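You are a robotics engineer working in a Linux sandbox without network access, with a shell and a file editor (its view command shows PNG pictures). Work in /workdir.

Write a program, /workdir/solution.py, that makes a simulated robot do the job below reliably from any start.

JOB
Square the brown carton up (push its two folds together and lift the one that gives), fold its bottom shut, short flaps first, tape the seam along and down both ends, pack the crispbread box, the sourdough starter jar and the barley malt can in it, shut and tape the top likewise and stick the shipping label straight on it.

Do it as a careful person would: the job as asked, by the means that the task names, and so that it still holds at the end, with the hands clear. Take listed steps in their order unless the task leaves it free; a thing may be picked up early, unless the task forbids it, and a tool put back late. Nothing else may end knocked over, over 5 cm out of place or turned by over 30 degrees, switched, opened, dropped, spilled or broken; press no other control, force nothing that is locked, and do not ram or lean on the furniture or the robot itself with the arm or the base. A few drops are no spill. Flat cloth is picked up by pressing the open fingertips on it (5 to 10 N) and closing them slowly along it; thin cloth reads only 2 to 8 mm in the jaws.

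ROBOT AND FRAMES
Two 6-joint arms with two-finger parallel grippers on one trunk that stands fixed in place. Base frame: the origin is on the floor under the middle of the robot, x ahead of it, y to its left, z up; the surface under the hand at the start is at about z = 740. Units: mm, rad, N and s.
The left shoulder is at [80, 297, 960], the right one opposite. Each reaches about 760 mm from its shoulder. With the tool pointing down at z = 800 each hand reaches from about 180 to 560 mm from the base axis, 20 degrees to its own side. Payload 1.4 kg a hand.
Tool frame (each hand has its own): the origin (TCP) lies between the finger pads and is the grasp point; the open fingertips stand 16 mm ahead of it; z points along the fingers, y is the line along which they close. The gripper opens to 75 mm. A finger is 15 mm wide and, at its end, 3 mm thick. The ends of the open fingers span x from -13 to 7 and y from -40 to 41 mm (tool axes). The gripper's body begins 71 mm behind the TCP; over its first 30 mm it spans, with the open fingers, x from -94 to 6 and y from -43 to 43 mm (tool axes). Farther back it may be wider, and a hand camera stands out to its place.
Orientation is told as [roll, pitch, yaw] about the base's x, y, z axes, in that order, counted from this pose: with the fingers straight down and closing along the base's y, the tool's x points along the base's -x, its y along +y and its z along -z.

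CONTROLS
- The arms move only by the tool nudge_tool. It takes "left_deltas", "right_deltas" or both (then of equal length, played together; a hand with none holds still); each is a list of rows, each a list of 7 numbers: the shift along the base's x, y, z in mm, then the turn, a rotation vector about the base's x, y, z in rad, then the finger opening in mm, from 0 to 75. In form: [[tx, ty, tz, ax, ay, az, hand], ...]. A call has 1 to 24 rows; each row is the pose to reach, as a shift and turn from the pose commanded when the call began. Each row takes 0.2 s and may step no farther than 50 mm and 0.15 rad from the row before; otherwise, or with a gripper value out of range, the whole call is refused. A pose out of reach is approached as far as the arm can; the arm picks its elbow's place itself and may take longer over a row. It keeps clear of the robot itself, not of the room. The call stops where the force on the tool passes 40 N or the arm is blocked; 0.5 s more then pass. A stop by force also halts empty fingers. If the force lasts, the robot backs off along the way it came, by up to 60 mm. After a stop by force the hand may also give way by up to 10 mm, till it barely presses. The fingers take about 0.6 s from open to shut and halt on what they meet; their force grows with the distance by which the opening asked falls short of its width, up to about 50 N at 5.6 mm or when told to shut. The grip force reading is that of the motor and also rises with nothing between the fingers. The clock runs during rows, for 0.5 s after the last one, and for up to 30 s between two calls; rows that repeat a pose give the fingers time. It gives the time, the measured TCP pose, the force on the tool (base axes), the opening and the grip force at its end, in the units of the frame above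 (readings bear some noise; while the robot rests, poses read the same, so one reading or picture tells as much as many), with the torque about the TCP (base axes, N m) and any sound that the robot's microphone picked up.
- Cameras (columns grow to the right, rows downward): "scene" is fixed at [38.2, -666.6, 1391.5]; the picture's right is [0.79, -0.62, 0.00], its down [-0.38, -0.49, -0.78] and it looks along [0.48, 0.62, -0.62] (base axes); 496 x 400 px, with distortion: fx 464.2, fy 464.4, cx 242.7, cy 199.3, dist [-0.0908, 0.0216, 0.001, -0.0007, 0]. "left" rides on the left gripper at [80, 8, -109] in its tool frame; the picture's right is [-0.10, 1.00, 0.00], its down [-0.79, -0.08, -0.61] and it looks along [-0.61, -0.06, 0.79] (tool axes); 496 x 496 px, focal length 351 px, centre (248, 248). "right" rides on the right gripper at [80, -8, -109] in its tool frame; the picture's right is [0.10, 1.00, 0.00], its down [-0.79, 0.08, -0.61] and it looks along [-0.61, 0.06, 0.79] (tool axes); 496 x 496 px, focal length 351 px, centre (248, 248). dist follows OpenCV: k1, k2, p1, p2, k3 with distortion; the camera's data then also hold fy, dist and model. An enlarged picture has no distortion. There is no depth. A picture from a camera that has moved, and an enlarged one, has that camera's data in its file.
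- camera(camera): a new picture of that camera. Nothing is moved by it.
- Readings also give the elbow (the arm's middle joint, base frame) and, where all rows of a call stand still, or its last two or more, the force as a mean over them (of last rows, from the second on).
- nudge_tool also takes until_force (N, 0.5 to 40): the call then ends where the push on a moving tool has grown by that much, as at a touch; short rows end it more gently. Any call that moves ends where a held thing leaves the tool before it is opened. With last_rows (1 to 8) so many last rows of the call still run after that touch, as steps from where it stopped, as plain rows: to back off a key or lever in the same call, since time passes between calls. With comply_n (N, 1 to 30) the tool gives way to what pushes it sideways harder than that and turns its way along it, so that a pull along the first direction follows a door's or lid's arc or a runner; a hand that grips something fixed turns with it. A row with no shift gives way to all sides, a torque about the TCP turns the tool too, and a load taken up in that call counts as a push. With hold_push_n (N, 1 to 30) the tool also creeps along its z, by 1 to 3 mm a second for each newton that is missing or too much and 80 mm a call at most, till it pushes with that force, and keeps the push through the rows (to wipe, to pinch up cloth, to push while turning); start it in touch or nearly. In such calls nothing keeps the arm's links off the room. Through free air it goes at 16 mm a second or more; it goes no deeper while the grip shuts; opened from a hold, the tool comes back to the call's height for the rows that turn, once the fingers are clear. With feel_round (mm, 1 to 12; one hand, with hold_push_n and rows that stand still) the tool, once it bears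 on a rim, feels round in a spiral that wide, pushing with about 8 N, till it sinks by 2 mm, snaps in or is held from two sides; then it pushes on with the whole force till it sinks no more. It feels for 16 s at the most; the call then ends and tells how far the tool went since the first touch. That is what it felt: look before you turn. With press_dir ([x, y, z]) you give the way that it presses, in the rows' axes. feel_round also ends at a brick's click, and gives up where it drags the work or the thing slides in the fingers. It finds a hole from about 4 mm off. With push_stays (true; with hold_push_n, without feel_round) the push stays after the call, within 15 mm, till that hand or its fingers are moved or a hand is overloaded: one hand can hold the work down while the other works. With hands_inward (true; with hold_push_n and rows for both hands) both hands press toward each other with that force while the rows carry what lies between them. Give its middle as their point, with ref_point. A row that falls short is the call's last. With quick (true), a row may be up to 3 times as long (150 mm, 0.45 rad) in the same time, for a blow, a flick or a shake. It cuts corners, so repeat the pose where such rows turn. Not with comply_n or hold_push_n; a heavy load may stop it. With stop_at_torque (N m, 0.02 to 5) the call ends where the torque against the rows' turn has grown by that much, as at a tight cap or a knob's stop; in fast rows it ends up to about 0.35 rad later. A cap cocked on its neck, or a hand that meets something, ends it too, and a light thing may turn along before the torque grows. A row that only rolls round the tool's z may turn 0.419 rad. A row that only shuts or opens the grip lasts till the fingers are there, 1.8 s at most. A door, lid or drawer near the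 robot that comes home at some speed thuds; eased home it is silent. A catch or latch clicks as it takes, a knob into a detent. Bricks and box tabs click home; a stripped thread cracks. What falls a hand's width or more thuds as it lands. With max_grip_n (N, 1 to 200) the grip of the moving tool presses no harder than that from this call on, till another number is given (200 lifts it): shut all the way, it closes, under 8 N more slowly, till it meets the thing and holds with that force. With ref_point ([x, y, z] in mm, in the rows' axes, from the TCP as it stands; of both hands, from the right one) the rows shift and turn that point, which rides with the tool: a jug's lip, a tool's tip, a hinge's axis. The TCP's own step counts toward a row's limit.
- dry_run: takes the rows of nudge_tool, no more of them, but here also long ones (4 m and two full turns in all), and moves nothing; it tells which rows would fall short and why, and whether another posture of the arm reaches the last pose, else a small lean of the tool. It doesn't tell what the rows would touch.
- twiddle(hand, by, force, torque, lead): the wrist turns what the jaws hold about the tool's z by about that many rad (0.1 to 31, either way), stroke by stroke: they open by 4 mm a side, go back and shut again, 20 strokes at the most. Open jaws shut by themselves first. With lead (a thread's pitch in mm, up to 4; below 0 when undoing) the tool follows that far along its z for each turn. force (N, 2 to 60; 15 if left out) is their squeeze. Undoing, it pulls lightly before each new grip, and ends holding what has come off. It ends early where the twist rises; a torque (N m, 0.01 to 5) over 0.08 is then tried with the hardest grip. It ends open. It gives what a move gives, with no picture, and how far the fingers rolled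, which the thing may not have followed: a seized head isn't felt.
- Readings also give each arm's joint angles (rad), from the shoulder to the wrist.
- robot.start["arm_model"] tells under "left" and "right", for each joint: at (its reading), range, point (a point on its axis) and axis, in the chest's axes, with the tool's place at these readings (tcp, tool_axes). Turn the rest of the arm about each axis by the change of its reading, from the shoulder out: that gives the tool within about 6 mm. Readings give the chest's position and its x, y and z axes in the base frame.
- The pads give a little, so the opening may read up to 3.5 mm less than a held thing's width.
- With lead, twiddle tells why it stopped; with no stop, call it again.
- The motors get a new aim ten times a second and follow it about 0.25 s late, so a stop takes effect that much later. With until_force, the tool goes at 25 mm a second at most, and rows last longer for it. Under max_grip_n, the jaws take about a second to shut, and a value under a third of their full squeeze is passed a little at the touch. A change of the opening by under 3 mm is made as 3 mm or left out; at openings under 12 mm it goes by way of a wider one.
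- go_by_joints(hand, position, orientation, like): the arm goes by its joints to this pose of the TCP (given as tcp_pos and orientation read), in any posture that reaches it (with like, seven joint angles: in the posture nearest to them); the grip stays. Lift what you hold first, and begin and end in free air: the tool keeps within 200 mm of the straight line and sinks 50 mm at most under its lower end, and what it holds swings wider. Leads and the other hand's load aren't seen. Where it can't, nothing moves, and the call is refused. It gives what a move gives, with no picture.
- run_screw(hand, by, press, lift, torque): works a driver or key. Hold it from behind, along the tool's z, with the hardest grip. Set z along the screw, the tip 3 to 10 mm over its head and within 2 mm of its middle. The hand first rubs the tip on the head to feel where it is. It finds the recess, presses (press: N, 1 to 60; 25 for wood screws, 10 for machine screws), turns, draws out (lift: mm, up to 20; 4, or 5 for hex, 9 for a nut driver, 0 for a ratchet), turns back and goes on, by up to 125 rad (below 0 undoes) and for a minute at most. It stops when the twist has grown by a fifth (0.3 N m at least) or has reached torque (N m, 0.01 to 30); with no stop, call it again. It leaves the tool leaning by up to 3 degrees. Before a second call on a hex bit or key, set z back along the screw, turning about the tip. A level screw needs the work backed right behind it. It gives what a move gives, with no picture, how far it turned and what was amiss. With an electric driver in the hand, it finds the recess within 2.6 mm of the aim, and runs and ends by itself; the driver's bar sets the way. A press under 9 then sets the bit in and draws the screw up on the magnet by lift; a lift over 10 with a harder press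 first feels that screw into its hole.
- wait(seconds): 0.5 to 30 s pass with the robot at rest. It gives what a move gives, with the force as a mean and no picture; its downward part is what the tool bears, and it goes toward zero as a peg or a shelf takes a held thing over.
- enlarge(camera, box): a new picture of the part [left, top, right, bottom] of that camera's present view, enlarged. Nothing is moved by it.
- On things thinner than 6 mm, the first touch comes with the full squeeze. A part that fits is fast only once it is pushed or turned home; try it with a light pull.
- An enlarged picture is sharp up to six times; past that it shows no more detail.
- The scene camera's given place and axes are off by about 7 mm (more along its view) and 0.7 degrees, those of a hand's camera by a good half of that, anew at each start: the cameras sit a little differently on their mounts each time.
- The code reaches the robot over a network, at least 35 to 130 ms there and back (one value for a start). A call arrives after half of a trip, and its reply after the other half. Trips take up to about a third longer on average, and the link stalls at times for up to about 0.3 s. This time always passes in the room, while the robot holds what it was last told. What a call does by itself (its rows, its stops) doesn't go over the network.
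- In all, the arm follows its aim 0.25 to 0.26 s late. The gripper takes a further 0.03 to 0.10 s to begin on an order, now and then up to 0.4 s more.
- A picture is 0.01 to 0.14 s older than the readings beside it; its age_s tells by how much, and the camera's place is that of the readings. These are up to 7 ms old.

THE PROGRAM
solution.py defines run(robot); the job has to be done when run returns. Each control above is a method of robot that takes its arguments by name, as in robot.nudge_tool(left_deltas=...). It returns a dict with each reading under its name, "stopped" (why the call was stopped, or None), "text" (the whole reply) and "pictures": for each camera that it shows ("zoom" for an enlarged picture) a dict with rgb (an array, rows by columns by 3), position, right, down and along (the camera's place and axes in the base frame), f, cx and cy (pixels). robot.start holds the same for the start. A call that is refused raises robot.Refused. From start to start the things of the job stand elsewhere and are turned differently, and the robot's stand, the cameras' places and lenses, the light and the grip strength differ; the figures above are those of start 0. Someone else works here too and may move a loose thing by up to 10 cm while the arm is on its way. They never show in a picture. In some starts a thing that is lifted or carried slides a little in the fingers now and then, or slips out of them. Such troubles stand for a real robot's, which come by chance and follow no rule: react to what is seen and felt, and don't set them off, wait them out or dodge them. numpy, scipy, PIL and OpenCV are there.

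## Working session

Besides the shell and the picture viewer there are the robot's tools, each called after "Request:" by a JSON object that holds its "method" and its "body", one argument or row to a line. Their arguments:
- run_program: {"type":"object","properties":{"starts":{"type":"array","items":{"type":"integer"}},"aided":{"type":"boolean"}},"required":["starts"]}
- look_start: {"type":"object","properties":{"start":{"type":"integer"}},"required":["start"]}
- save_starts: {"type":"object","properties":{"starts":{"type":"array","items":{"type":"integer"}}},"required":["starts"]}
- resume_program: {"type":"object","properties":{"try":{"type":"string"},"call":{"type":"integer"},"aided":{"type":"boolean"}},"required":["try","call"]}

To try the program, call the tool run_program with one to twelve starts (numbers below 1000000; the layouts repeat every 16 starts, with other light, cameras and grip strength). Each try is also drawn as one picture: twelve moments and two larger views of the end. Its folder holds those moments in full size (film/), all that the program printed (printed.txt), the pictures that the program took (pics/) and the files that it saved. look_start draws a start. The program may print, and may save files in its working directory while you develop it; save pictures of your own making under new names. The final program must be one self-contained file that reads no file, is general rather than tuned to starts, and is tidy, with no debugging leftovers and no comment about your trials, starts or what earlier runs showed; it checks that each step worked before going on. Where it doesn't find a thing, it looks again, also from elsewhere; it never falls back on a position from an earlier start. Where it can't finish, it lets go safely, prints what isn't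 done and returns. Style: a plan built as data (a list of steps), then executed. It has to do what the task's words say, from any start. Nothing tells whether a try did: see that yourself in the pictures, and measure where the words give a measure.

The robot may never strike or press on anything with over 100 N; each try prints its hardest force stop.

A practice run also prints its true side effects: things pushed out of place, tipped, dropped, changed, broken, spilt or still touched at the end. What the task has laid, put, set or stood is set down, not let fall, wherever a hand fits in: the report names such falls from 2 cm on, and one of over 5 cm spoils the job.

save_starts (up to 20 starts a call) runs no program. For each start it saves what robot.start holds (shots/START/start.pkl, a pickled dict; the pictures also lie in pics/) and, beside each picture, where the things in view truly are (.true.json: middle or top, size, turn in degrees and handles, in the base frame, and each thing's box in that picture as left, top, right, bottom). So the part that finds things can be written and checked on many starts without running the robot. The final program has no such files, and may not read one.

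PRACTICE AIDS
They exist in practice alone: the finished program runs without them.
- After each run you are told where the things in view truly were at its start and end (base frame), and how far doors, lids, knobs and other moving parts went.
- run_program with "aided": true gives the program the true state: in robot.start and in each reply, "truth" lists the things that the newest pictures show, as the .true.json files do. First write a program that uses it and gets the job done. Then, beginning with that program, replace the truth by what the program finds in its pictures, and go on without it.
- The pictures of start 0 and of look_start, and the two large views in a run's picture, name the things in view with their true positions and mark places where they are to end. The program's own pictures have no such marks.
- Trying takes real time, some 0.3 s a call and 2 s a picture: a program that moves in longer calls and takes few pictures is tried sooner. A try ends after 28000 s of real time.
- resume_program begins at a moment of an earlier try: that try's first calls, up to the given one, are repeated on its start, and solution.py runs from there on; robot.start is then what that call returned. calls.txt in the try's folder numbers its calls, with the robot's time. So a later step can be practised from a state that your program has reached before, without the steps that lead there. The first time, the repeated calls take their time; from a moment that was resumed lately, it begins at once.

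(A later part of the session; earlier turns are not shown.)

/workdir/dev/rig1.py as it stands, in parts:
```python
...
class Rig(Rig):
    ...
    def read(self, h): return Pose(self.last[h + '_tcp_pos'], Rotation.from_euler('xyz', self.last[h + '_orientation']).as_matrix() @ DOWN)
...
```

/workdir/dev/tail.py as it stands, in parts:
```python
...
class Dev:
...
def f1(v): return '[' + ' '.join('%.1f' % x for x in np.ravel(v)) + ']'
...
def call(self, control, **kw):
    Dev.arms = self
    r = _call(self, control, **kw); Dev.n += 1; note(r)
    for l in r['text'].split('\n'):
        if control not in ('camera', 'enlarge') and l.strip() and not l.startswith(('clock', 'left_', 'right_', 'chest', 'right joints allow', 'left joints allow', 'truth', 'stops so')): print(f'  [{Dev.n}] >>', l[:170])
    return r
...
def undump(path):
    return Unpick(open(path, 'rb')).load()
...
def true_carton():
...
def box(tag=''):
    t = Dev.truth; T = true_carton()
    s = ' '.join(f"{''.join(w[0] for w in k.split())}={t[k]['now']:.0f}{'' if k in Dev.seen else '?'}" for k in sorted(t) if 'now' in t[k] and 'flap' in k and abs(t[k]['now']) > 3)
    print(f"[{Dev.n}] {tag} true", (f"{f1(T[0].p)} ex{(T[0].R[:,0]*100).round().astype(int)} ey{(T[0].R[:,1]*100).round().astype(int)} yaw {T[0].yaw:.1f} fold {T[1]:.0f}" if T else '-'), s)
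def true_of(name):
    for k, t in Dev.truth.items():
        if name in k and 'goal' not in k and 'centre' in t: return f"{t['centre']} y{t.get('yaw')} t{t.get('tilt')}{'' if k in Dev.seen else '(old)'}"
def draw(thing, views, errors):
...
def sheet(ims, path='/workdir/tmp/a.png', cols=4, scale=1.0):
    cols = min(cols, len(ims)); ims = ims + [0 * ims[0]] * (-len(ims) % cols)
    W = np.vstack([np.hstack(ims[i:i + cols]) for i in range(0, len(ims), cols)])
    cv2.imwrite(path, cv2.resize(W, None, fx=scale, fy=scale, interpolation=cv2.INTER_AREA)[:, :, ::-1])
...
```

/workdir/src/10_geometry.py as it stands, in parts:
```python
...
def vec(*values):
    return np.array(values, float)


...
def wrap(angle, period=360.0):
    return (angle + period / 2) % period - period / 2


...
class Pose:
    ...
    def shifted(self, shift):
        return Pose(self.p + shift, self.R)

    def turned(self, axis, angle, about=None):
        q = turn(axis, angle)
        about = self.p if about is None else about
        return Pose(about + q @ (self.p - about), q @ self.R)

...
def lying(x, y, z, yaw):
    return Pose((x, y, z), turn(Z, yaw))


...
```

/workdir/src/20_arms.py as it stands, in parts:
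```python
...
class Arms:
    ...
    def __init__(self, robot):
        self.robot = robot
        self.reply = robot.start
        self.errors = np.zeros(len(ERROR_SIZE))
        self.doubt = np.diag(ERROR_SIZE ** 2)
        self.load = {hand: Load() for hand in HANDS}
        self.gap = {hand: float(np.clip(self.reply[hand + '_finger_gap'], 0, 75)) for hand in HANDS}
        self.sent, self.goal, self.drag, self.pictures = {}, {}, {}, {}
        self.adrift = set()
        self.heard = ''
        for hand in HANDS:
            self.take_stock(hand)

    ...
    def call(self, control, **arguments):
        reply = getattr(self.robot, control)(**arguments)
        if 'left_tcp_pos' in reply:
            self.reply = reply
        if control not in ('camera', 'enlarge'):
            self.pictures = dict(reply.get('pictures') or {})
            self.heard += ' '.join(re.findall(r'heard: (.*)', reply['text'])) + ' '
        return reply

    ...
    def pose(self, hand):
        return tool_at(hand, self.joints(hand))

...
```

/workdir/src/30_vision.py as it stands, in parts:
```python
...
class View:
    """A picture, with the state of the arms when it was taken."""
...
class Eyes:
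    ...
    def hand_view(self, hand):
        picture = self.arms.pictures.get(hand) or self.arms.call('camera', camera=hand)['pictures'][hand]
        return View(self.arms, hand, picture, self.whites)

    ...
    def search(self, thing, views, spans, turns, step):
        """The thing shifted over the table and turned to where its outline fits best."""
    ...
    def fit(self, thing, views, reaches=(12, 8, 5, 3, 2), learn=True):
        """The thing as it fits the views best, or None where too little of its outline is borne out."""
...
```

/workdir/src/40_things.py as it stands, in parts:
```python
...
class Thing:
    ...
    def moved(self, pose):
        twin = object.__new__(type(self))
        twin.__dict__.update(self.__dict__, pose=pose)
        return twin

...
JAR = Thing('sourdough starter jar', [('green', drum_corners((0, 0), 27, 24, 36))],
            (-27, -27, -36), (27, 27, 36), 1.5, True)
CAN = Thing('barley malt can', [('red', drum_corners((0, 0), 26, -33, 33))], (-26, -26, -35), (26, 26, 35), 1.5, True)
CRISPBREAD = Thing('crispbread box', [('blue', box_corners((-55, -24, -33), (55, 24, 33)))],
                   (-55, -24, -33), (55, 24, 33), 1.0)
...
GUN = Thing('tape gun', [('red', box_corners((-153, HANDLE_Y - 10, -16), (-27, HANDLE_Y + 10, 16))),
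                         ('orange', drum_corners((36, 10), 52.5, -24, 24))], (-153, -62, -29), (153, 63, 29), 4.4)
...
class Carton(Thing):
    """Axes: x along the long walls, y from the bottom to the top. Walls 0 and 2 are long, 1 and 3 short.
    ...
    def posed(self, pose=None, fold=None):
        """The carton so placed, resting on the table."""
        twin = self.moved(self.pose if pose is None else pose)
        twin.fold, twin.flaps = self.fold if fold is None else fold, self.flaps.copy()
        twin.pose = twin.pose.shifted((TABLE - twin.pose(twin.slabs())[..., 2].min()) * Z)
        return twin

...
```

Request:
{"method": "run_program", "body": {
  "starts": [4,10,12,6],
  "aided": true
}}

```text
start 4: the program ran to its end; ended at 34 s after 31 calls; force stops 0; side effects: none; picture: runs/037_start4/film.png
truly, at the start (base frame, mm): crispbread box middle [374.0, 374.0, 773.0], turned -178.0 degrees; brown carton inside top [400.0, 75.0, 818.0], turned -90.0 degrees; sourdough starter jar middle [333.0, -216.0, 776.0], turned -179.0 degrees; barley malt can middle [304.0, -420.0, 775.0], turned 76.0 degrees; shipping label middle [520.0, 345.0, 815.0], turned -90.0 degrees; brown carton back bottom flap middle [356.0, -75.0, 751.0], turned to 0.0 degrees (shut 90.0, open 0.0); brown carton front bottom flap middle [356.0, 75.0, 742.0], turned to 0.0 degrees (shut 90.0, open 0.0); brown carton back wall middle [445.0, -75.0, 751.0], turned to 178.0 degrees (shut 90.0, open 0.0); brown carton left bottom flap middle [360.0, 110.0, 748.0], turned to 0.0 degrees (shut 90.0, open 0.0); brown carton left wall middle [445.0, 110.0, 748.0], turned to 2.0 degrees (shut 90.0, open 0.0); brown carton back top flap middle [534.0, -75.0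, 751.0], turned to 0.0 degrees (shut 90.0, open 0.0); brown carton left top flap middle [530.0, 110.0, 748.0], turned to 0.0 degrees (shut 90.0, open 0.0); brown carton front top flap middle [534.0, 75.0, 742.0], turned to 0.0 degrees (shut 90.0, open 0.0); label feeder middle [546.0, 345.0, 777.0], turned -90.0 degrees; bakery door lever middle [139.0, 586.0, 1021.0], turned to -0.0 degrees (shut 0.0, open 40.0)
truly, at the end (base frame, mm): brown carton middle [445.0, 75.0, 742.0], turned -90.0 degrees; crispbread box middle [374.0, 374.0, 773.0], turned -178.0 degrees; brown carton inside top [400.0, 75.0, 818.0], turned -90.0 degrees; sourdough starter jar middle [333.0, -216.0, 776.0], turned -179.0 degrees; barley malt can middle [304.0, -420.0, 775.0], turned 76.0 degrees; shipping label middle [520.0, 345.0, 815.0], turned -90.0 degrees; bakery door lever middle [139.0, 586.0, 1021.0], turned to -0.0 degrees (shut 0.0, open 40.0); brown carton left bottom flap middle [360.0, 110.0, 748.0], turned to 0.0 degrees (shut 90.0, open 0.0); brown carton back bottom flap middle [356.0, -75.0, 751.0], turned to 0.0 degrees (shut 90.0, open 0.0); brown carton front bottom flap middle [356.0, 75.0, 742.0], turned to 0.0 degrees (shut 90.0, open 0.0); label feeder middle [546.0, 345.0, 777.0], turned -90.0 degrees; brown carton left wall middle [445.0, 110.0, 748.0], turned to 2.0 degrees (shut 90.0, open 0.0); brown carton right wall middle [445.0, -110.0, 744.0], turned to 2.0 degrees (shut 90.0, open 0.0); brown carton back wall middle [445.0, -75.0, 751.0], turned to 178.0 degrees (shut 90.0, open 0.0); brown carton left top flap middle [530.0, 110.0, 748.0], turned to 0.0 degrees (shut 90.0, open 0.0); red tape gun middle [589.0, -336.0, 769.0], turned 10.0 degrees
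truly, parts that move: brown carton back bottom flap turns from 90 (shut) to 0 (open) degrees: 0 at the start, 0 to 0 on the way, 0 at the end; brown carton front bottom flap turns from 90 (shut) to 0 (open) degrees: 0 at the start, 0 to 0 on the way, 0 at the end; brown carton back wall turns from 90 (shut) to 0 (open) degrees: 178 at the start, 178 to 178 on the way, 178 at the end; brown carton left bottom flap turns from 90 (shut) to 0 (open) degrees: 0 at the start, 0 to 0 on the way, 0 at the end; brown carton left wall turns from 90 (shut) to 0 (open) degrees: 2 at the start, 2 to 2 on the way, 2 at the end; brown carton back top flap turns from 90 (shut) to 0 (open) degrees: 0 at the start, 0 to 0 on the way, 0 at the end; brown carton left top flap turns from 90 (shut) to 0 (open) degrees: 0 at the start, 0 to 0 on the way, 0 at the end; brown carton front top flap turns from 90 (shut) to 0 (open) degrees: 0 at the start, 0 to 0 on the way, 0 at the end

start 10: the program ran to its end; ended at 33 s after 31 calls; force stops 0; side effects: none; picture: runs/037_start10/film.png
truly, at the start (base frame, mm): brown carton middle [497.0, 164.0, 742.0], turned 6.0 degrees; crispbread box middle [433.0, 345.0, 773.0], turned 110.0 degrees; brown carton inside top [501.0, 119.0, 818.0], turned 6.0 degrees; sourdough starter jar middle [494.0, -192.0, 776.0], turned 125.0 degrees; barley malt can middle [506.0, -285.0, 775.0], turned -123.0 degrees; shipping label middle [620.0, 385.0, 815.0], turned -89.0 degrees; brown carton left wall middle [462.0, 160.0, 748.0], turned to 2.0 degrees (shut 90.0, open 0.0); brown carton left top flap middle [454.0, 245.0, 748.0], turned to 0.0 degrees (shut 90.0, open 0.0); brown carton left bottom flap middle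 [470.0, 76.0, 748.0], turned to 0.0 degrees (shut 90.0, open 0.0); brown carton front top flap middle [488.0, 252.0, 742.0], turned to 0.0 degrees (shut 90.0, open 0.0); brown carton front bottom flap middle [506.0, 75.0, 742.0], turned to 0.0 degrees (shut 90.0, open 0.0); brown carton back wall middle [646.0, 178.0, 751.0], turned to 178.0 degrees (shut 90.0, open 0.0); brown carton back top flap middle [637.0, 267.0, 751.0], turned to 0.0 degrees (shut 90.0, open 0.0); brown carton back bottom flap middle [655.0, 90.0, 751.0], turned to 0.0 degrees (shut 90.0, open 0.0)
truly, at the end (base frame, mm): brown carton middle [497.0, 164.0, 742.0], turned 6.0 degrees; crispbread box middle [433.0, 345.0, 773.0], turned 110.0 degrees; brown carton inside top [501.0, 119.0, 818.0], turned 6.0 degrees; sourdough starter jar middle [494.0, -192.0, 776.0], turned 125.0 degrees; barley malt can middle [506.0, -285.0, 775.0], turned -123.0 degrees; shipping label middle [620.0, 385.0, 815.0], turned -89.0 degrees; bakery door lever middle [238.0, 636.0, 1021.0], turned to -0.0 degrees (shut 0.0, open 40.0); brown carton left top flap middle [454.0, 245.0, 748.0], turned to 0.0 degrees (shut 90.0, open 0.0); brown carton front top flap middle [488.0, 252.0, 742.0], turned to 0.0 degrees (shut 90.0, open 0.0); brown carton left wall middle [462.0, 160.0, 748.0], turned to 2.0 degrees (shut 90.0, open 0.0); brown carton left bottom flap middle [470.0, 76.0, 748.0], turned to 0.0 degrees (shut 90.0, open 0.0); bakery door middle [-50.0, 636.0, 999.0], turned to 0.0 degrees (shut 0.0, open 100.0); brown carton front bottom flap middle [506.0, 75.0, 742.0], turned to 0.0 degrees (shut 90.0, open 0.0)
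truly, parts that move: brown carton left wall turns from 90 (shut) to 0 (open) degrees: 2 at the start, 2 to 2 on the way, 2 at the end; brown carton left top flap turns from 90 (shut) to 0 (open) degrees: 0 at the start, 0 to 0 on the way, 0 at the end; brown carton left bottom flap turns from 90 (shut) to 0 (open) degrees: 0 at the start, 0 to 0 on the way, 0 at the end; brown carton front top flap turns from 90 (shut) to 0 (open) degrees: 0 at the start, 0 to 0 on the way, 0 at the end; brown carton front bottom flap turns from 90 (shut) to 0 (open) degrees: 0 at the start, 0 to 0 on the way, 0 at the end; brown carton back wall turns from 90 (shut) to 0 (open) degrees: 178 at the start, 178 to 178 on the way, 178 at the end; brown carton back top flap turns from 90 (shut) to 0 (open) degrees: 0 at the start, 0 to 0 on the way, 0 at the end; brown carton back bottom flap turns from 90 (shut) to 0 (open) degrees: 0 at the start, 0 to 0 on the way, 0 at the end

start 12: the program ran to its end; ended at 35 s after 31 calls; force stops 0; side effects: none; picture: runs/037_start12/film.png
truly, at the start (base frame, mm): crispbread box middle [448.0, 308.0, 773.0], turned -41.0 degrees; brown carton inside top [501.0, 40.0, 818.0], turned -156.0 degrees; sourdough starter jar middle [349.0, -284.0, 776.0], turned -136.0 degrees; barley malt can middle [321.0, -429.0, 775.0], turned 161.0 degrees; shipping label middle [580.0, 315.0, 815.0], turned -95.0 degrees; brown carton back bottom flap middle [346.0, 21.0, 751.0], turned to 0.0 degrees (shut 90.0, open 0.0); brown carton right bottom flap middle [316.0, 3.0, 744.0], turned to -0.0 degrees (shut 90.0, open 0.0); brown carton front bottom flap middle [484.0, 81.0, 742.0], turned to 0.0 degrees (shut 90.0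, open 0.0); brown carton back wall middle [382.0, -61.0, 751.0], turned to 178.0 degrees (shut 90.0, open 0.0); brown carton right wall middle [349.0, -75.0, 744.0], turned to 2.0 degrees (shut 90.0, open 0.0); brown carton left bottom flap middle [517.0, 91.0, 748.0], turned to 0.0 degrees (shut 90.0, open 0.0); brown carton right top flap middle [384.0, -153.0, 744.0], turned to -0.0 degrees (shut 90.0, open 0.0); brown carton back top flap middle [417.0, -142.0, 751.0], turned to 0.0 degrees (shut 90.0, open 0.0); brown carton left wall middle [551.0, 13.0, 748.0], turned to 2.0 degrees (shut 90.0, open 0.0); brown carton front top flap middle [555.0, -82.0, 742.0], turned to 0.0 degrees (shut 90.0, open 0.0); brown carton left top flap middle [585.0, -65.0, 748.0], turned to 0.0 degrees (shut 90.0, open 0.0)
truly, at the end (base frame, mm): crispbread box middle [448.0, 308.0, 773.0], turned -41.0 degrees; sourdough starter jar middle [349.0, -284.0, 776.0], turned -136.0 degrees; barley malt can middle [321.0, -429.0, 775.0], turned 161.0 degrees; shipping label middle [580.0, 315.0, 815.0], turned -95.0 degrees; bakery door lever middle [139.0, 536.0, 1021.0], turned to -0.0 degrees (shut 0.0, open 40.0); brown carton right top flap middle [384.0, -153.0, 744.0], turned to -0.0 degrees (shut 90.0, open 0.0); brown carton back top flap middle [417.0, -142.0, 751.0], turned to 0.0 degrees (shut 90.0, open 0.0); brown carton right wall middle [349.0, -75.0, 744.0], turned to 2.0 degrees (shut 90.0, open 0.0); brown carton back wall middle [382.0, -61.0, 751.0], turned to 178.0 degrees (shut 90.0, open 0.0); brown carton back bottom flap middle [346.0, 21.0, 751.0], turned to 0.0 degrees (shut 90.0, open 0.0); brown carton right bottom flap middle [316.0, 3.0, 744.0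], turned to -0.0 degrees (shut 90.0, open 0.0); brown carton front bottom flap middle [484.0, 81.0, 742.0], turned to 0.0 degrees (shut 90.0, open 0.0); label feeder middle [606.0, 313.0, 777.0], turned -95.0 degrees; brown carton left bottom flap middle [517.0, 91.0, 748.0], turned to 0.0 degrees (shut 90.0, open 0.0); red tape gun middle [587.0, -354.0, 769.0], turned 2.0 degrees; bakery door middle [-150.0, 536.0, 999.0], turned to 0.0 degrees (shut 0.0, open 100.0)
truly, parts that move: brown carton back bottom flap turns from 90 (shut) to 0 (open) degrees: 0 at the start, 0 to 0 on the way, 0 at the end; brown carton right bottom flap turns from 90 (shut) to 0 (open) degrees: -0 at the start, -0 to -0 on the way, -0 at the end; brown carton front bottom flap turns from 90 (shut) to 0 (open) degrees: 0 at the start, 0 to 0 on the way, 0 at the end; brown carton back wall turns from 90 (shut) to 0 (open) degrees: 178 at the start, 178 to 178 on the way, 178 at the end; brown carton right wall turns from 90 (shut) to 0 (open) degrees: 2 at the start, 2 to 2 on the way, 2 at the end; brown carton left bottom flap turns from 90 (shut) to 0 (open) degrees: 0 at the start, 0 to 0 on the way, 0 at the end; brown carton right top flap turns from 90 (shut) to 0 (open) degrees: -0 at the start, -0 to -0 on the way, -0 at the end; brown carton back top flap turns from 90 (shut) to 0 (open) degrees: 0 at the start, 0 to 0 on the way, 0 at the end

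start 6: the program ran to its end; ended at 33 s after 30 calls; force stops 0; side effects: none; picture: runs/037_start6/film.png
truly, at the start (base frame, mm): brown carton middle [466.0, -57.0, 742.0], turned -73.0 degrees; crispbread box middle [521.0, 134.0, 773.0], turned 13.0 degrees; brown carton inside top [423.0, -70.0, 818.0], turned -73.0 degrees; sourdough starter jar middle [394.0, -393.0, 776.0], turned -170.0 degrees; barley malt can middle [493.0, -347.0, 775.0], turned -90.0 degrees; shipping label middle [527.0, 293.0, 815.0], turned -90.0 degrees; brown carton back bottom flap middle [426.0, -226.0, 751.0], turned to 0.0 degrees (shut 90.0, open 0.0); brown carton left bottom flap middle [374.0, -49.0, 748.0], turned to 0.0 degrees (shut 90.0, open 0.0); brown carton front bottom flap middle [381.0, -83.0, 742.0], turned to 0.0 degrees (shut 90.0, open 0.0); brown carton back wall middle [511.0, -200.0, 751.0], turned to 178.0 degrees (shut 90.0, open 0.0); brown carton right wall middle [521.0, -234.0, 744.0], turned to 2.0 degrees (shut 90.0, open 0.0); brown carton left wall middle [455.0, -23.0, 748.0], turned to 2.0 degrees (shut 90.0, open 0.0); brown carton left top flap middle [536.0, 2.0, 748.0], turned to 0.0 degrees (shut 90.0, open 0.0); brown carton back top flap middle [595.0, -173.0, 751.0], turned to 0.0 degrees (shut 90.0, open 0.0); brown carton right top flap middle [602.0, -208.0, 744.0], turned to -0.0 degrees (shut 90.0, open 0.0); brown carton front top flap middle [551.0, -30.0, 742.0], turned to 0.0 degrees (shut 90.0, open 0.0)
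truly, at the end (base frame, mm): brown carton middle [466.0, -57.0, 742.0], turned -73.0 degrees; crispbread box middle [521.0, 134.0, 773.0], turned 13.0 degrees; brown carton inside top [423.0, -70.0, 818.0], turned -73.0 degrees; sourdough starter jar middle [394.0, -393.0, 776.0], turned -170.0 degrees; barley malt can middle [493.0, -347.0, 775.0], turned -90.0 degrees; shipping label middle [527.0, 293.0, 815.0], turned -90.0 degrees; bakery door lever middle [239.0, 486.0, 1021.0], turned to -0.0 degrees (shut 0.0, open 40.0); brown carton back bottom flap middle [426.0, -226.0, 751.0], turned to 0.0 degrees (shut 90.0, open 0.0); brown carton right bottom flap middle [440.0, -259.0, 744.0], turned to -0.0 degrees (shut 90.0, open 0.0); bakery door middle [-50.0, 486.0, 999.0], turned to 0.0 degrees (shut 0.0, open 100.0); brown carton front bottom flap middle [381.0, -83.0, 742.0], turned to 0.0 degrees (shut 90.0, open 0.0); brown carton back wall middle [511.0, -200.0, 751.0], turned to 178.0 degrees (shut 90.0, open 0.0); label feeder middle [553.0, 293.0, 777.0], turned -90.0 degrees; brown carton right wall middle [521.0, -234.0, 744.0], turned to 2.0 degrees (shut 90.0, open 0.0); brown carton left bottom flap middle [374.0, -49.0, 748.0], turned to 0.0 degrees (shut 90.0, open 0.0); brown carton left wall middle [455.0, -23.0, 748.0], turned to 2.0 degrees (shut 90.0, open 0.0)
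truly, parts that move: brown carton back bottom flap turns from 90 (shut) to 0 (open) degrees: 0 at the start, 0 to 0 on the way, 0 at the end; brown carton left bottom flap turns from 90 (shut) to 0 (open) degrees: 0 at the start, 0 to 0 on the way, 0 at the end; brown carton front bottom flap turns from 90 (shut) to 0 (open) degrees: 0 at the start, 0 to 0 on the way, 0 at the end; brown carton back wall turns from 90 (shut) to 0 (open) degrees: 178 at the start, 178 to 178 on the way, 178 at the end; brown carton right wall turns from 90 (shut) to 0 (open) degrees: 2 at the start, 2 to 2 on the way, 2 at the end; brown carton left wall turns from 90 (shut) to 0 (open) degrees: 2 at the start, 2 to 2 on the way, 2 at the end; brown carton left top flap turns from 90 (shut) to 0 (open) degrees: 0 at the start, 0 to 0 on the way, 0 at the end; brown carton back top flap turns from 90 (shut) to 0 (open) degrees: 0 at the start, 0 to 0 on the way, 0 at the end
```

```bash
cd /workdir; ls -t runs | head -4; for d in $(ls -t runs | head -4); do tail -1 runs/$d/log.txt; grep '>>' runs/$d/log.txt; done; cat runs/037_start4/log.txt | cut -c1-140
```

```text
037_start4
037_start12
037_start10
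037_start6
real 46.13638377189636
real 45.2919237613678
real 45.179670333862305
real 43.28974509239197
[1]  l tip=[338.9 288.1 1021.1] e=[0.6 -1.3 0.1] eR=[-0.2 -0.1 -0.8] F=[4.0 -1.6 3.5] gap=75.0
[1]  r tip=[337.8 -289.2 1022.1] e=[-0.5 0.3 1.0] eR=[0.0 -0.3 0.4] F=[3.7 0.8 2.1] gap=75.0
[4]  l tip=[235.3 322.6 949.9] e=[-3.4 -1.4 0.7] eR=[-0.4 0.3 -0.5] F=[3.3 -1.2 1.5] gap=75.0
[4]  r tip=[234.2 -323.9 948.7] e=[-4.4 0.2 -0.4] eR=[0.0 0.8 0.6] F=[2.8 0.7 1.4] gap=75.0
[8]  l tip=[404.7 150.3 1004.8] e=[-1.9 3.2 -0.6] eR=[0.4 0.5 0.8] F=[-5.7 3.4 -3.4] gap=75.0
[8]  r tip=[396.5 -153.2 1004.6] e=[-9.6 -6.0 -0.6] eR=[-0.7 2.2 -0.5] F=[-5.2 -3.4 -2.8] gap=75.0
[11]  l tip=[429.0 134.2 883.8] e=[-1.3 -1.3 -0.5] eR=[-0.5 0.2 -0.3] F=[0.0 0.7 1.9] gap=75.0
[11]  r tip=[432.1 -136.1 885.3] e=[1.6 -0.6 0.9] eR=[0.2 -0.4 0.3] F=[0.1 -1.3 1.6] gap=75.0
[15]  l tip=[446.6 160.5 915.1] e=[-0.5 -1.1 -2.9] eR=[-0.4 0.8 -0.2] F=[5.4 -0.1 0.1] gap=75.0
[15]  r tip=[447.4 -161.0 912.7] e=[0.2 0.7 -5.2] eR=[-0.0 0.8 -0.1] F=[5.2 -0.4 0.9] gap=75.0
[18]  l tip=[340.7 105.0 866.9] e=[1.2 1.6 -1.6] eR=[0.5 -0.0 -0.2] F=[3.8 -2.4 0.9] gap=75.0
[18]  r tip=[340.0 -103.4 867.1] e=[0.5 -0.1 -1.5] eR=[-0.3 -0.1 0.1] F=[4.8 2.2 -0.1] gap=75.0
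[21]  l tip=[473.2 147.6 884.4] e=[-2.4 1.4 -0.9] eR=[0.7 0.4 -0.4] F=[-5.3 2.7 -1.7] gap=75.0
[21]  r tip=[473.3 -146.5 884.0] e=[-2.3 -0.3 -1.2] eR=[-0.5 0.5 0.6] F=[-5.1 -2.2 -1.3] gap=75.0
[24]  l tip=[237.7 322.4 949.2] e=[-1.0 -1.7 -0.0] eR=[-0.3 0.2 0.3] F=[2.5 -1.7 1.2] gap=75.0
[24]  r tip=[236.5 -322.4 950.0] e=[-2.2 1.7 0.8] eR=[0.3 0.4 0.0] F=[3.4 1.3 2.0] gap=75.0
real 46.13638377189636
```

```bash
cd /workdir; ls runs/037_start4/pics | grep png | tr '\n' ' '; head -8 runs/037_start4/calls.txt; cat > dev/dev.py <<'E'
"""offline: exec(open('dev/dev.py').read()) loads the current sources + tail"""
import glob as _g
__name__='sol'
for _f in sorted(_g.glob('/workdir/src/*.py'))+['/workdir/dev/tail.py']: exec(compile(open(_f).read(),_f,'exec'))
Dev.robot=None
E
cat > tmp/t.py <<'E'
exec(open('dev/dev.py').read())
ims=[]
for s in (4,12):
    arms,eyes,V,T=undump(f'runs/037_start{s}/views.pkl'); print(len(V),[v.size for v in V[-6:]],V[4].size)
    ims+=draw([],V[-5:],arms.errors)
sheet(ims,cols=5,scale=0.75)
E
rm -f tmp/a.png; python3 tmp/t.py
```

```text
000_left.png 000_right.png 000_scene.png 002_left.png 003_right.png 006_left.png 007_right.png 008_zoom.png 010_left.png 011_right.png 014_left.png 015_right.png 019_left.png 020_right.png 022_left.png 023_right.png 026_left.png 027_right.png 030_left.png 031_right.png 032_zoom.png 033_zoom.png 034_zoom.png 035_zoom.png 036_zoom.png 1 3.4 s nudge_tool
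2 3.5 s camera
3 3.6 s camera
4 6.0 s nudge_tool
5 6.1 s camera
6 6.3 s camera
7 6.4 s enlarge
8 10.0 s nudge_tool
22 [array([496., 496.]), array([496., 394.]), array([496., 394.]), array([496., 394.]), array([496., 394.]), array([496., 394.])] [496. 394.]
22 [array([496., 496.]), array([496., 394.]), array([496., 394.]), array([496., 394.]), array([496., 394.]), array([496., 394.])] [496. 394.]
```

View /workdir/tmp/a.png

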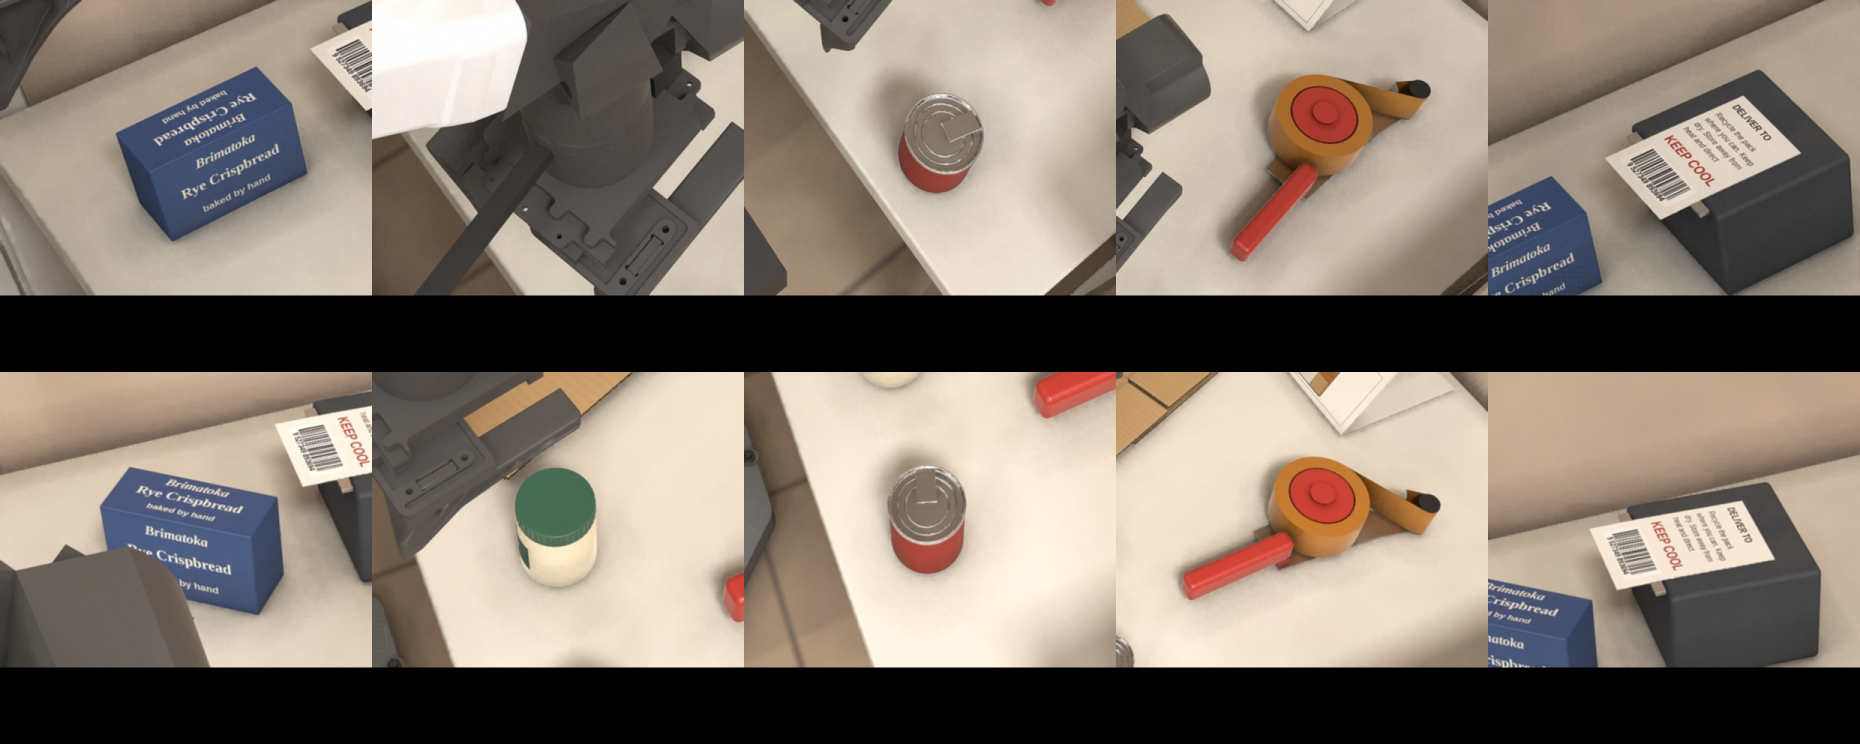

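```bash
cd /workdir
python3 - <<'E'
import re
s=open('/workdir/src/20_arms.py').read()
s=s.replace("self.sent, self.goal, self.drag, self.pictures = {}, {}, {}, {}","self.sent, self.goal, self.drag = {}, {}, {}")
s=s.replace("""        if control not in ('camera', 'enlarge'):
            self.pictures = dict(reply.get('pictures') or {})
""","""        if control not in ('camera', 'enlarge'):
""")
open('/workdir/src/20_arms.py','w').write(s)
s=open('/workdir/src/30_vision.py').read()
s=s.replace("""        picture = self.arms.pictures.get(hand) or self.arms.call('camera', camera=hand)['pictures'][hand]
        return View(self.arms, hand, picture, self.whites)""","""        return View(self.arms, hand, self.arms.call('camera', camera=hand)['pictures'][hand], self.whites)""")
open('/workdir/src/30_vision.py','w').write(s)
E
cat > tmp/t.py <<'E'
exec(open('dev/dev.py').read())
ims=[]
for s in (4,10,12,6):
    arms,eyes,V,T=undump(f'runs/037_start{s}/views.pkl'); Dev.truth=T; Dev.seen=set(T); t0=time.time()
    c=eyes.search(Carton().posed(lying(490,0,0,0)),V[:5],(144,240),range(0,180,6),16); print(s,f1(c.pose.p),c.pose.yaw,time.time()-t0); box()
    tc=true_carton()[0]
    if abs(wrap(c.pose.yaw-tc.yaw))>90: c=c.moved(c.pose.turned(Z,180))
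    c=eyes.fit(c,V[:15],(35,25,18,12,8,5,3,2,2)); print('  ',f1(c.pose.p),c.pose.yaw,c.match,c.doubt,time.time()-t0)
    sc=np.r_[2*([1000]*6+[1]*3+[1000]*3),1,1,1,1000,1000,1000]
    print('  ',f1(arms.errors*sc)); print('  ',f1(np.sqrt(np.diag(arms.doubt))*sc))
    if s in (4,10): ims+=draw(c,V[:15:2],arms.errors)
    for th,p,sp,tn in ((JAR,(420,-320),(160,220),[0]),(CAN,(420,-320),(160,220),[0]),(CRISPBREAD,(420,290),(160,220),range(0,180,15)),(GUN,(620,-370),(100,180),range(-30,31,10))):
        t0=time.time(); g=eyes.search(th.moved(th.pose.shifted(vec(*p,0))),V[:15],sp,tn,8); f=eyes.fit(g,V[:15],learn=False)
        print('    ',th.name,f1(g.pose.p),f and (f1(f.pose.p),round(f.pose.yaw,1),round(f.match,2)),true_of(th.name),round(time.time()-t0,1))
sheet(ims,cols=4,scale=0.7)
E
rm -f tmp/a.png; python3 tmp/t.py
```

```text
4 [410.0 0.0 746.1] 84.0 2.713170289993286
[0]  true [445.0 -0.0 746.6] ex[   0 -100    0] ey[100   0   0] yaw -90.0 fold 2 
   [444.9 12.3 746.1] -88.08114724035204 0.9727691663175534 [1.3 1.9 0.3 0. ] 4.079552173614502
   [-48.7 -28.6 9.4 19.8 -33.0 61.3 4.7 -1.2 -3.0 3.2 -3.4 -0.2 31.1 -27.3 1.5 -60.2 -15.7 -21.7 -0.7 1.1 0.9 6.1 -1.8 -0.8 -3.0 2.6 1.4 6.7 2.8 16.0]
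   [4.7 8.6 10.5 6.4 3.0 6.9 1.1 1.1 1.4 2.8 2.8 5.8 4.5 8.7 10.7 6.3 3.3 6.8 1.1 1.1 1.4 3.0 2.7 5.8 5.3 5.5 5.4 5.0 5.9 7.0]
     sourdough starter jar [340.0 -204.0 776.0] ('[339.3 -205.7 776.0]', -0.0, np.float64(0.67)) [333.0, -216.0, 776.0] y-179.0 t0 0.5
     barley malt can [260.0 -540.0 775.0] None [304.0, -420.0, 775.0] y76.0 t0 0.5
     crispbread box [364.0 382.0 773.0] ('[362.9 382.9 773.0]', 3.9, np.float64(0.72)) [374.0, 374.0, 773.0] y-178.0 t0 4.7
     tape gun [600.0 -326.0 769.0] ('[601.0 -319.4 769.0]', 11.1, np.float64(0.73)) [589.0, -336.0, 769.0] y10.0 t0 1.6
10 [554.0 176.0 746.1] 6.000000000000001 2.3398349285125732
[0]  true [571.4 170.5 746.6] ex[100  10   0] ey[-10 100   0] yaw 5.7 fold 2 
   [562.7 164.5 746.1] 4.857938416839294 0.9760479041916168 [1.8 2.6 0.3 0. ] 3.382267713546753
   [8.4 -31.2 13.2 7.6 -21.5 -6.0 3.6 -0.3 -1.0 -2.7 6.7 0.4 -16.3 -15.8 13.6 34.6 -7.0 18.1 1.5 -3.1 -3.3 4.4 -0.6 1.7 1.6 -3.6 -1.9 -4.7 -7.4 -6.6]
   [5.6 8.2 9.7 6.0 5.1 7.1 1.2 1.3 1.6 3.8 2.9 5.8 5.2 9.3 11.5 7.0 4.2 7.1 1.4 1.2 1.8 3.1 2.9 5.8 4.9 4.0 4.6 4.5 5.0 5.4]
     sourdough starter jar [484.0 -196.0 776.0] ('[480.2 -198.7 776.0]', -0.0, np.float64(0.75)) [494.0, -192.0, 776.0] y125.0 t0 0.3
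     barley malt can [492.0 -292.0 775.0] None [506.0, -285.0, 775.0] y-123.0 t0 0.4
     crispbread box [428.0 342.0 773.0] ('[430.2 340.7 773.0]', 107.9, np.float64(0.56)) [433.0, 345.0, 773.0] y110.0 t0 3.7
     tape gun [704.0 -342.0 769.0] ('[702.6 -336.0 769.0]', 2.4, np.float64(0.7)) [715.0, -329.0, 769.0] y4.0 t0 1.4
12 [458.0 -48.0 746.1] 24.000000000000004 2.42421555519104
[0]  true [450.7 -31.1 746.6] ex[-92 -40   0] ey[ 40 -92   0] yaw -156.5 fold 2 
   [434.9 -35.5 746.1] -156.81612201169136 0.9418546365914787 [1.4 1.8 0.3 0. ] 3.5701217651367188
   [4.7 -29.3 10.2 31.7 -24.5 -3.8 1.4 0.2 -0.9 -1.4 3.6 0.0 -16.6 -40.6 32.0 40.3 -27.2 -33.3 1.0 1.2 1.9 2.7 -2.6 -1.1 -3.1 -0.9 2.0 4.2 5.6 2.9]
   [5.1 8.8 10.5 6.2 4.1 6.9 1.3 1.1 1.5 3.0 2.9 5.8 4.7 7.8 10.5 7.9 3.5 7.2 1.0 1.2 1.6 3.0 2.5 5.8 5.3 4.9 5.3 5.2 5.8 6.3]
     sourdough starter jar [332.0 -292.0 776.0] ('[332.1 -289.0 776.0]', -0.0, np.float64(0.56)) [349.0, -284.0, 776.0] y-136.0 t0 0.4
     barley malt can [268.0 -540.0 775.0] None [321.0, -429.0, 775.0] y161.0 t0 0.4
     crispbread box [436.0 302.0 773.0] ('[436.6 303.0 773.0]', 139.1, np.float64(0.58)) [448.0, 308.0, 773.0] y-41.0 t0 4.1
     tape gun [576.0 -366.0 769.0] ('[572.4 -359.6 769.0]', 0.7, np.float64(0.67)) [587.0, -354.0, 769.0] y2.0 t0 1.7
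6 [490.0 -144.0 746.1] 108.0 2.8349475860595703
[0]  true [488.4 -128.5 746.6] ex[ 30 -95   0] ey[95 30  0] yaw -72.5 fold 2 
   [474.2 -141.4 746.1] -74.08307031281723 0.8627152988855117 [1.5 2.  0.3 0. ] 4.1508567333221436
   [19.3 -26.7 11.2 -21.9 -37.2 -47.7 -3.3 1.0 3.3 -4.8 -3.7 0.1 -14.2 -18.7 12.6 42.6 36.8 -23.3 -1.2 1.1 9.2 2.5 -2.8 -0.9 -9.4 0.6 -0.7 0.0 16.9 -6.4]
   [4.8 9.1 11.0 6.4 4.1 7.0 1.3 1.2 1.5 3.4 3.1 5.8 5.0 7.2 8.7 6.5 4.1 7.2 1.3 1.2 1.4 3.3 3.5 5.8 4.7 3.4 4.1 4.6 5.8 5.3]
     sourdough starter jar [372.0 -404.0 776.0] ('[376.3 -404.8 776.0]', 0.0, np.float64(0.55)) [394.0, -393.0, 776.0] y-170.0 t0 0.3
     barley malt can [476.0 -364.0 775.0] None [493.0, -347.0, 775.0] y-90.0 t0 0.4
     crispbread box [516.0 126.0 773.0] ('[514.7 122.0 773.0]', 11.6, np.float64(0.74)) [521.0, 134.0, 773.0] y13.0 t0 4.5
     tape gun [584.0 -518.0 769.0] ('[588.1 -506.4 769.0]', 14.7, np.float64(0.62)) None 1.6
```

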